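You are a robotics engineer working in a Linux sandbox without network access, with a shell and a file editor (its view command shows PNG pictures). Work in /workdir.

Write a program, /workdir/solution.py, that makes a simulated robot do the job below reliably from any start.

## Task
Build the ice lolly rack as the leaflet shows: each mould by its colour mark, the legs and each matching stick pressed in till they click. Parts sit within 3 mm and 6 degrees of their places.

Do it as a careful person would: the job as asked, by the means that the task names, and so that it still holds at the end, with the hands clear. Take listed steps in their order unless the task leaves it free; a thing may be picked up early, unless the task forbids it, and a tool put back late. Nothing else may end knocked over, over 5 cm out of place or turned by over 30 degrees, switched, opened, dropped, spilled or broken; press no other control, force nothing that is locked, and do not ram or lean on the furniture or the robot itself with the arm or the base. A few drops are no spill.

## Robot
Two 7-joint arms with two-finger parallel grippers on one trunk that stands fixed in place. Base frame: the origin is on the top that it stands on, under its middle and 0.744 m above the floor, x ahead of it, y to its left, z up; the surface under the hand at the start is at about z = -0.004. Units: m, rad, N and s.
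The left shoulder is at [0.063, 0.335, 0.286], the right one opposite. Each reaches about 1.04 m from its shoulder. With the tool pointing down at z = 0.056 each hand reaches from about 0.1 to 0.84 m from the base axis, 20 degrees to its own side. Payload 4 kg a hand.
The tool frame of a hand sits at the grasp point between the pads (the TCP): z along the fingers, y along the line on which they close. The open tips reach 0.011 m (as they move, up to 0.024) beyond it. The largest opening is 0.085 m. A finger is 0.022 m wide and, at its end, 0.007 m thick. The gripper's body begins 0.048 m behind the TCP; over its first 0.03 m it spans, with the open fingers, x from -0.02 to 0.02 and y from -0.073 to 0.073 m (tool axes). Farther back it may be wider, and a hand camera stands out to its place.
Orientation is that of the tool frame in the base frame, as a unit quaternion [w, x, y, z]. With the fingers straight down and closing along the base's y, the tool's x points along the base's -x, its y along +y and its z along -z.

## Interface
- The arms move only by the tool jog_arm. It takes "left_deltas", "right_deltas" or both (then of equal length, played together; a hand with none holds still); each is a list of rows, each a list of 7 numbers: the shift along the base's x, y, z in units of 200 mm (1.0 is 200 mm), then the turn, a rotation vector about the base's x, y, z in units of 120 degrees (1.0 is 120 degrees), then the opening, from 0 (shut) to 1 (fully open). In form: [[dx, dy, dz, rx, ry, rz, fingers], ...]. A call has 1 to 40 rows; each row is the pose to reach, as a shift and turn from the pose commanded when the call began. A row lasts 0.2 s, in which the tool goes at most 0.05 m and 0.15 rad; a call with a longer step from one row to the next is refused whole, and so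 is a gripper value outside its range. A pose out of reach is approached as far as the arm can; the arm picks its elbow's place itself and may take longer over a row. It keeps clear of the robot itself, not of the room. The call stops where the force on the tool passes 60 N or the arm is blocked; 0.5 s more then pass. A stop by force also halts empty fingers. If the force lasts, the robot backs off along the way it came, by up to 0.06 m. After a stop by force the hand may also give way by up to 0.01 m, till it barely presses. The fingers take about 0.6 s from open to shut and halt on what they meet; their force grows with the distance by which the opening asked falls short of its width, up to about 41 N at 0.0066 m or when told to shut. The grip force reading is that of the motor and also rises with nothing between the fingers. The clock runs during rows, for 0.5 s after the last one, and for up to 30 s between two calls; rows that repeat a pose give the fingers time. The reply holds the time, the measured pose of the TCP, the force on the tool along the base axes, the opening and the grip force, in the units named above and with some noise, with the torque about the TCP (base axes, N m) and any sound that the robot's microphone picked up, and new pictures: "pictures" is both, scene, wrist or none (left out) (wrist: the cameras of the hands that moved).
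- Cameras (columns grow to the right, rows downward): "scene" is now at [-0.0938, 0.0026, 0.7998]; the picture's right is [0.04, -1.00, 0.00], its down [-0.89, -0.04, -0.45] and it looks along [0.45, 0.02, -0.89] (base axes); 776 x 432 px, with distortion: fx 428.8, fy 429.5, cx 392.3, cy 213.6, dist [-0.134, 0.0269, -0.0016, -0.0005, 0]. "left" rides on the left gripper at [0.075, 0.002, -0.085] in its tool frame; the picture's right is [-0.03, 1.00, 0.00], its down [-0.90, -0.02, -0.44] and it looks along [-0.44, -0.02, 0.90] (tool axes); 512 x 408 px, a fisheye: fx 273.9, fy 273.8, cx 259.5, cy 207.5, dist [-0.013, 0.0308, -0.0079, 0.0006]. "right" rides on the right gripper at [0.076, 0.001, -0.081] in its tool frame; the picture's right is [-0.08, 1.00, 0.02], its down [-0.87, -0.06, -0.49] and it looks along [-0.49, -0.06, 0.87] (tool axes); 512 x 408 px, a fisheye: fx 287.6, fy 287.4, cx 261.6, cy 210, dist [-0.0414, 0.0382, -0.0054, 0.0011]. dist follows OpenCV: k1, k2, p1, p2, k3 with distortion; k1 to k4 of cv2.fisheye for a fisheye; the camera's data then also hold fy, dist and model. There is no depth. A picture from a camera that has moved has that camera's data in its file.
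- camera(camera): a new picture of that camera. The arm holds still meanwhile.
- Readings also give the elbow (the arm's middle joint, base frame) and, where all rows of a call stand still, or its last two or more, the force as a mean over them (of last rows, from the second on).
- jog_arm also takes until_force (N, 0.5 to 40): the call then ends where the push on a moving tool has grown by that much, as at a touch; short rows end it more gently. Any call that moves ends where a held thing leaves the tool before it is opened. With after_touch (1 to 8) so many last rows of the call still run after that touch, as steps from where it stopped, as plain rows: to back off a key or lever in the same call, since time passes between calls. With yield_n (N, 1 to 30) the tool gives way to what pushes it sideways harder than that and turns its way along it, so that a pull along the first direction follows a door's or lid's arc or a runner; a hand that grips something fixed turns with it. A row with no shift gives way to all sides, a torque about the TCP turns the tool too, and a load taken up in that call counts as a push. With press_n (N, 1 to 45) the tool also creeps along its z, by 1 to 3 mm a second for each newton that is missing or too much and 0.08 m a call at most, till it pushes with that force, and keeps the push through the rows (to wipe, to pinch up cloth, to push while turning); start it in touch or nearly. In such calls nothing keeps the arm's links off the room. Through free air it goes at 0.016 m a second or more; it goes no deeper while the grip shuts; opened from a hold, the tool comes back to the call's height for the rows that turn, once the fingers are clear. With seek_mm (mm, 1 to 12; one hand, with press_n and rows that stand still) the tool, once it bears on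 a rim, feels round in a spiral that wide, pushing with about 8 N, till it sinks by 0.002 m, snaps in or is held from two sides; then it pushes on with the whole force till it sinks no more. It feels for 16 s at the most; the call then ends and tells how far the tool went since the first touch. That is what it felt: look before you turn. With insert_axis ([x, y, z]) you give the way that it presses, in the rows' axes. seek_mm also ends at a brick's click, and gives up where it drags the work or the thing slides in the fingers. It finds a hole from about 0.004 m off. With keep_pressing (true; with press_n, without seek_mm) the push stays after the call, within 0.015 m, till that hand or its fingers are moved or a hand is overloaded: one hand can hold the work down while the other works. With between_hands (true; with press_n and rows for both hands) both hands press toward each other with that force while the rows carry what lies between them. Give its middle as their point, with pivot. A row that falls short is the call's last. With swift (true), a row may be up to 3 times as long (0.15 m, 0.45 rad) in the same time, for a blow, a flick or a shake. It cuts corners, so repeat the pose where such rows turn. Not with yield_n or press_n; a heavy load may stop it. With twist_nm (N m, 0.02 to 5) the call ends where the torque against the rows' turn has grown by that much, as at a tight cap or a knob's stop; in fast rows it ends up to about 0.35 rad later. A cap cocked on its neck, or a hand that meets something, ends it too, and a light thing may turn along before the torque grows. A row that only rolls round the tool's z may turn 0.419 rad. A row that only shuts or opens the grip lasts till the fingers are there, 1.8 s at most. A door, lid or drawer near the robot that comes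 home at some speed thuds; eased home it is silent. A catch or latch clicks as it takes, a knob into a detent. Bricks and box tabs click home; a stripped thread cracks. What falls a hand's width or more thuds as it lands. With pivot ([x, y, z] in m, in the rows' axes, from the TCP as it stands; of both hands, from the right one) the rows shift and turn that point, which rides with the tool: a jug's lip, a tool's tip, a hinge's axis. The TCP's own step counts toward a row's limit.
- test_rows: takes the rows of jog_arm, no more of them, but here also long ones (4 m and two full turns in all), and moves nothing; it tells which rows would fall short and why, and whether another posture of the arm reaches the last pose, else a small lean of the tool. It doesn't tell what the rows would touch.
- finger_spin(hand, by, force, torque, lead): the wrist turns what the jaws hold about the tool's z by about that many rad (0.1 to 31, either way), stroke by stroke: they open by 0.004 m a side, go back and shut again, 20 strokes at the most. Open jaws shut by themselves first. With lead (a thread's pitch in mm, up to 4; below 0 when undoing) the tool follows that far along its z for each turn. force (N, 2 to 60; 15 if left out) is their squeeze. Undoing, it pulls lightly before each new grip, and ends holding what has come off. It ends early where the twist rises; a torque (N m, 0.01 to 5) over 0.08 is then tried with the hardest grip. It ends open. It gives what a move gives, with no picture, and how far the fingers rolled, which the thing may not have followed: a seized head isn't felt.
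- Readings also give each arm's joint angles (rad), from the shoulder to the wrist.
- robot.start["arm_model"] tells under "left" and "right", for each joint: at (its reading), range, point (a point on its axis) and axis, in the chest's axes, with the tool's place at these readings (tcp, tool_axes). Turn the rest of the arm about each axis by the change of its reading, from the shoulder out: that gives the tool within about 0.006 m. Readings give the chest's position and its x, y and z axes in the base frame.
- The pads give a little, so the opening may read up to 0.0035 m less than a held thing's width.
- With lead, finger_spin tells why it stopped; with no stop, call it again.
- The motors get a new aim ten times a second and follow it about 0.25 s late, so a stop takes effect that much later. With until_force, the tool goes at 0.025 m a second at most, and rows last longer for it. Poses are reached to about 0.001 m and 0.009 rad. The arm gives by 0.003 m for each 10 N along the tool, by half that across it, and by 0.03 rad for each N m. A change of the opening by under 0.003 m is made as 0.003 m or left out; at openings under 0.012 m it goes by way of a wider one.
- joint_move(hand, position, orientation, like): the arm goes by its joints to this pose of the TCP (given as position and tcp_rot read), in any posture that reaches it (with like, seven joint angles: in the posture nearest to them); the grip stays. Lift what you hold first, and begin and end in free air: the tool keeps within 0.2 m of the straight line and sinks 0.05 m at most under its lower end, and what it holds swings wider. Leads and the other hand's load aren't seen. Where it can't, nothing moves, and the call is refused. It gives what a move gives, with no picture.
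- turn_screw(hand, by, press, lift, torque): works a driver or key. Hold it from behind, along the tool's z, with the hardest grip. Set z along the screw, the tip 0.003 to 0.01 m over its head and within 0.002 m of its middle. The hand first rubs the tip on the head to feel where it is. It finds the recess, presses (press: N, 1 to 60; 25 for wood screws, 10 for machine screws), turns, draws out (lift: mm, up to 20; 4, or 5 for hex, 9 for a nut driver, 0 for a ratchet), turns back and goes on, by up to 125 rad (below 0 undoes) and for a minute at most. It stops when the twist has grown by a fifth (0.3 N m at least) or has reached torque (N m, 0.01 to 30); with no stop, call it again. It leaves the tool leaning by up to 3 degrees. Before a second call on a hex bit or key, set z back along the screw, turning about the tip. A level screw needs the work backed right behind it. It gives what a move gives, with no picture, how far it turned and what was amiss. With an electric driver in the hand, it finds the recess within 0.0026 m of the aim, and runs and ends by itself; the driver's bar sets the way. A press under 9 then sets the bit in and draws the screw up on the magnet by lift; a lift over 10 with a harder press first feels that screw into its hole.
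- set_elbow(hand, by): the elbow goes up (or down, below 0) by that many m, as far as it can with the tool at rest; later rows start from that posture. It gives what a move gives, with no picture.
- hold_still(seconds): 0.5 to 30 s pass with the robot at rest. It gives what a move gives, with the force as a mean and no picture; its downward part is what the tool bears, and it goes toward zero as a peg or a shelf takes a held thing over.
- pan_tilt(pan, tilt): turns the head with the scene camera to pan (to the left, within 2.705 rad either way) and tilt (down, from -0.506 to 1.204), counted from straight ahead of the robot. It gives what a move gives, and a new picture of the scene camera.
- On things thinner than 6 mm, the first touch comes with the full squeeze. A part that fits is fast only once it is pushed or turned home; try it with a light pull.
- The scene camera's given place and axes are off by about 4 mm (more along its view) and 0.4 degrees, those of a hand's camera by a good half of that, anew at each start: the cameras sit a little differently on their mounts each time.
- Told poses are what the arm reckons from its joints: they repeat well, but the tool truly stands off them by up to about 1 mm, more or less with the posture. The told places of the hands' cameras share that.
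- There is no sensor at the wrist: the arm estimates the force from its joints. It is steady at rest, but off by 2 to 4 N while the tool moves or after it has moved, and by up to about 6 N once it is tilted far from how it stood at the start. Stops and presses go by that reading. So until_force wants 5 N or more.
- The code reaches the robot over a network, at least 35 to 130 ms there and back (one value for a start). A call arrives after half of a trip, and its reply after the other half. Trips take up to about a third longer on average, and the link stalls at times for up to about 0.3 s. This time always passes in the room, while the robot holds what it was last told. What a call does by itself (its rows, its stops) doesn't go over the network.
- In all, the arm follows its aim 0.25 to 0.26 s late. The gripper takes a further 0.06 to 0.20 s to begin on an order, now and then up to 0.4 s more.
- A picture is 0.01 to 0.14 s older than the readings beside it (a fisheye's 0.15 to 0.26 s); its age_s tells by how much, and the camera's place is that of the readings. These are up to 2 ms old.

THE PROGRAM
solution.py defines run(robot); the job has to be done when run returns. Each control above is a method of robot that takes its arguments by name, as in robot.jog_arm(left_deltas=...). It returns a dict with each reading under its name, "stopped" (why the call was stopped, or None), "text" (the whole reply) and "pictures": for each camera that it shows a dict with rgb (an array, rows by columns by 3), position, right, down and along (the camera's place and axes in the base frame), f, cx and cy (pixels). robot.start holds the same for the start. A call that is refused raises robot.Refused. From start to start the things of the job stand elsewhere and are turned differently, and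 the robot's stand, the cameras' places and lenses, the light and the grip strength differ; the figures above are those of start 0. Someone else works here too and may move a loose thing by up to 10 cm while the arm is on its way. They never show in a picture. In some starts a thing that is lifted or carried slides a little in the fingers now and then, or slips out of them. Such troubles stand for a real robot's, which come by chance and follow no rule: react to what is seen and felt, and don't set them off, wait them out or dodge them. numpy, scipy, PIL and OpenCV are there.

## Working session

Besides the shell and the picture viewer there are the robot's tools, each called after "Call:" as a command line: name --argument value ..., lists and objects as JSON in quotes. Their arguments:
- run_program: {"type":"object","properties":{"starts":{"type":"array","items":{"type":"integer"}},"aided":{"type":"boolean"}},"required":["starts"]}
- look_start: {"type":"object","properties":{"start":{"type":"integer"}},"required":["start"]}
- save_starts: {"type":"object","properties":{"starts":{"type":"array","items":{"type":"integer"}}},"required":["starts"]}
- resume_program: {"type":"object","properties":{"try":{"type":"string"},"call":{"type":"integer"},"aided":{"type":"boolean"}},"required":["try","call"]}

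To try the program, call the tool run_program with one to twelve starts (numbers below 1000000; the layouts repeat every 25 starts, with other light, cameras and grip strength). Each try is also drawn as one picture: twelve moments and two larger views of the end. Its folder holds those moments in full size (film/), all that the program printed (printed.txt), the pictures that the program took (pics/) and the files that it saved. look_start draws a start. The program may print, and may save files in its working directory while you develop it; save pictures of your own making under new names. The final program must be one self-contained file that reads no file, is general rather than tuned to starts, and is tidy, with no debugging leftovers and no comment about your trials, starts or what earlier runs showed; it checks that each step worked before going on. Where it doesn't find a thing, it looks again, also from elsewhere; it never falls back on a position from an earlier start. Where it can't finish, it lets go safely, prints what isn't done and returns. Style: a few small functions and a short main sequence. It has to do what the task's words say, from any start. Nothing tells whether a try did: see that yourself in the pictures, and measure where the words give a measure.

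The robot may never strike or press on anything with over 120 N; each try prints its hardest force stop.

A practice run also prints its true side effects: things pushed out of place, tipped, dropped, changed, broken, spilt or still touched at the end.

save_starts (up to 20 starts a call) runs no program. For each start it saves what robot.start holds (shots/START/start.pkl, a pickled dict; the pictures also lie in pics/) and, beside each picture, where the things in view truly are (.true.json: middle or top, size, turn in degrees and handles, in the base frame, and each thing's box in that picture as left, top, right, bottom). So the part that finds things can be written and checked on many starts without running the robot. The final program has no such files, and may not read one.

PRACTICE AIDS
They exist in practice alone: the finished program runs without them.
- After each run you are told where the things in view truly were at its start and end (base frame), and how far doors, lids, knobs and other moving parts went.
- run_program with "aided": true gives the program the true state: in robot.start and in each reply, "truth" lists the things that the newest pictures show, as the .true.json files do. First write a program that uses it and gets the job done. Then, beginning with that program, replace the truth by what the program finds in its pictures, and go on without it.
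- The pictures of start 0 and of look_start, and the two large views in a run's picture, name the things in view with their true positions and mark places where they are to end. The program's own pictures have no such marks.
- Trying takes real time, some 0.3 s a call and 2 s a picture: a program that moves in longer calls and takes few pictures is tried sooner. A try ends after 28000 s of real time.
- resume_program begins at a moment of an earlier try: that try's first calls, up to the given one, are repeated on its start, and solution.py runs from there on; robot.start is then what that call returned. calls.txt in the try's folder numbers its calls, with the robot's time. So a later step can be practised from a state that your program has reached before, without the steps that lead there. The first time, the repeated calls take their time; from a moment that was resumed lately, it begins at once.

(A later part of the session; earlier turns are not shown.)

View /workdir/v/ends0.png

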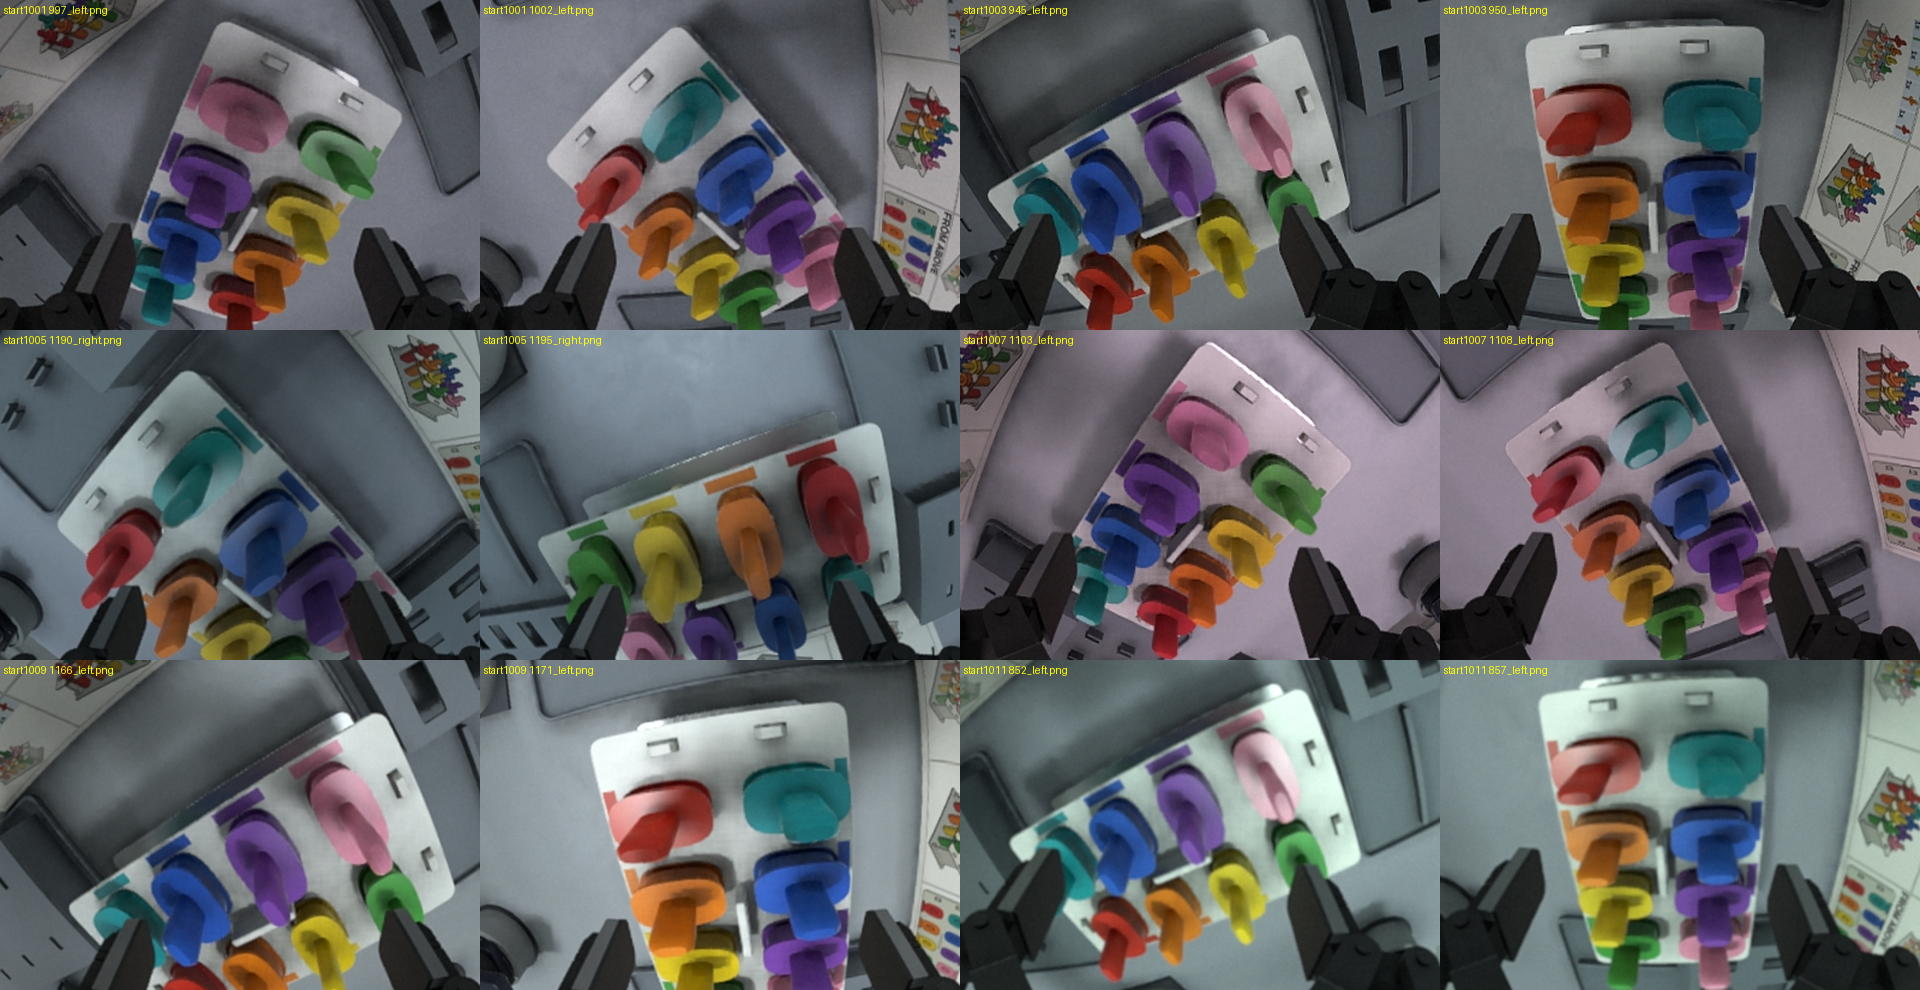

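View /workdir/v/ends1.png

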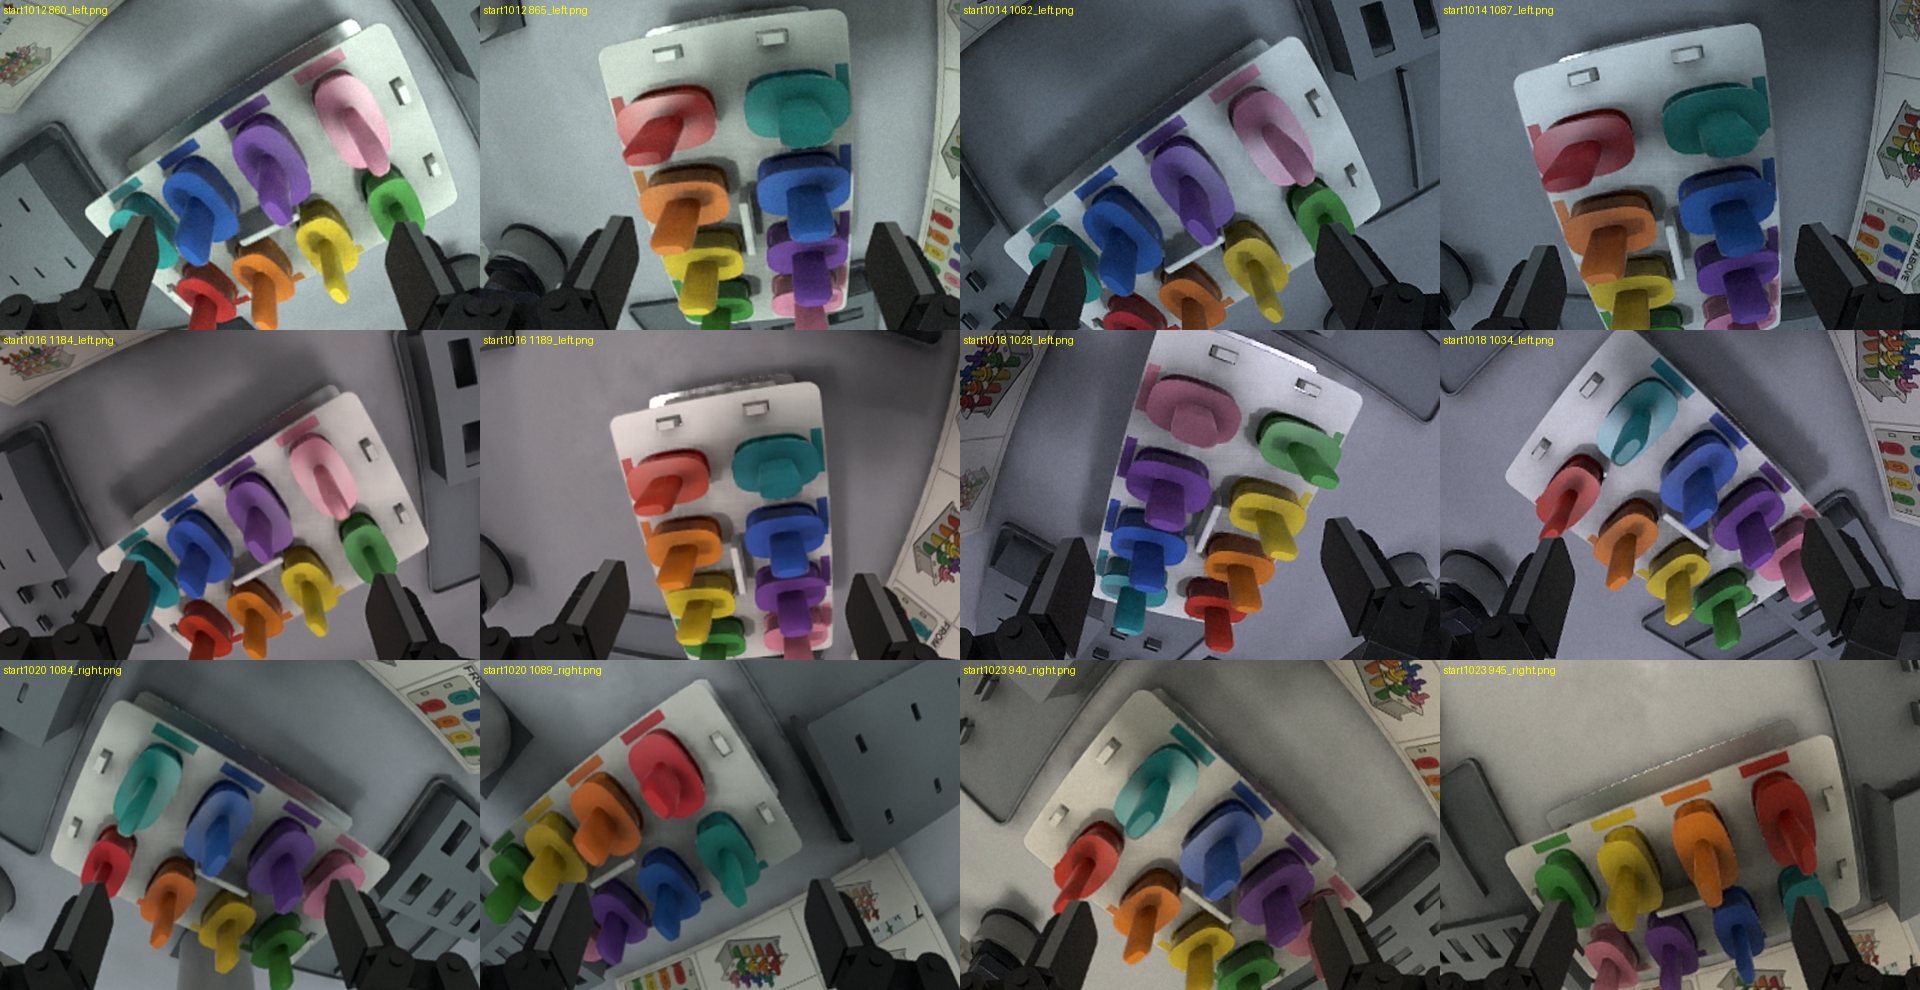

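```bash
cd /workdir && grep -n -B6 "in the way to\|is caught" solution.py | cut -c1-150; echo; grep -n "open(\|truth\|pickle\|^import\|^from" solution.py; python -m py_compile solution.py && echo compiles
```

```text
1416-    """Comes down on the part, shuts the fingers and checks that they have it."""
1417-    hand = grip.hand
1418-    part.tried.append(grip.tool)
1419-    hand.clicked = False
1420-    hand.set_jaws(grip.width + PLAY)
1421-    if hand.feel(grip.tool) > 6 * MM:
1422:        raise Failed(f"something is in the way to the {part.name}")
--
1430-    hand.purpose = grip.purpose if abs(hand.opening - grip.width) < 4 * MM else "carry"
1431-    if hand.purpose != "carry":
1432-        hand.hold = squared(hand.hold)
1433-
1434-
1435-def draw_out(hand, goal):
1436:    """Lifts the held part a little and takes it to that pose; lets go if it is caught."""
1437-    part = hand.part
1438-    tools = [between(raised(part.frame, SKIM), goal, share) @ inv(hand.hold) for share in np.linspace(0, 1, 5)]
1439-    hand.follow(tools, 4 * MM, until_force=10)
1440-    if apart(part.frame, goal) > 6 * MM:
1441-        hand.release()
1442:        raise Failed(f"the {part.name} is caught")

7:from contextlib import suppress
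8:from dataclasses import dataclass, field, replace
9:from functools import cached_property, lru_cache, partial
10:from itertools import product
12:import cv2
13:import numpy as np
14:from numpy.linalg import inv, norm
15:from scipy.spatial import ConvexHull
16:from scipy.spatial.transform import Rotation
compiles
```

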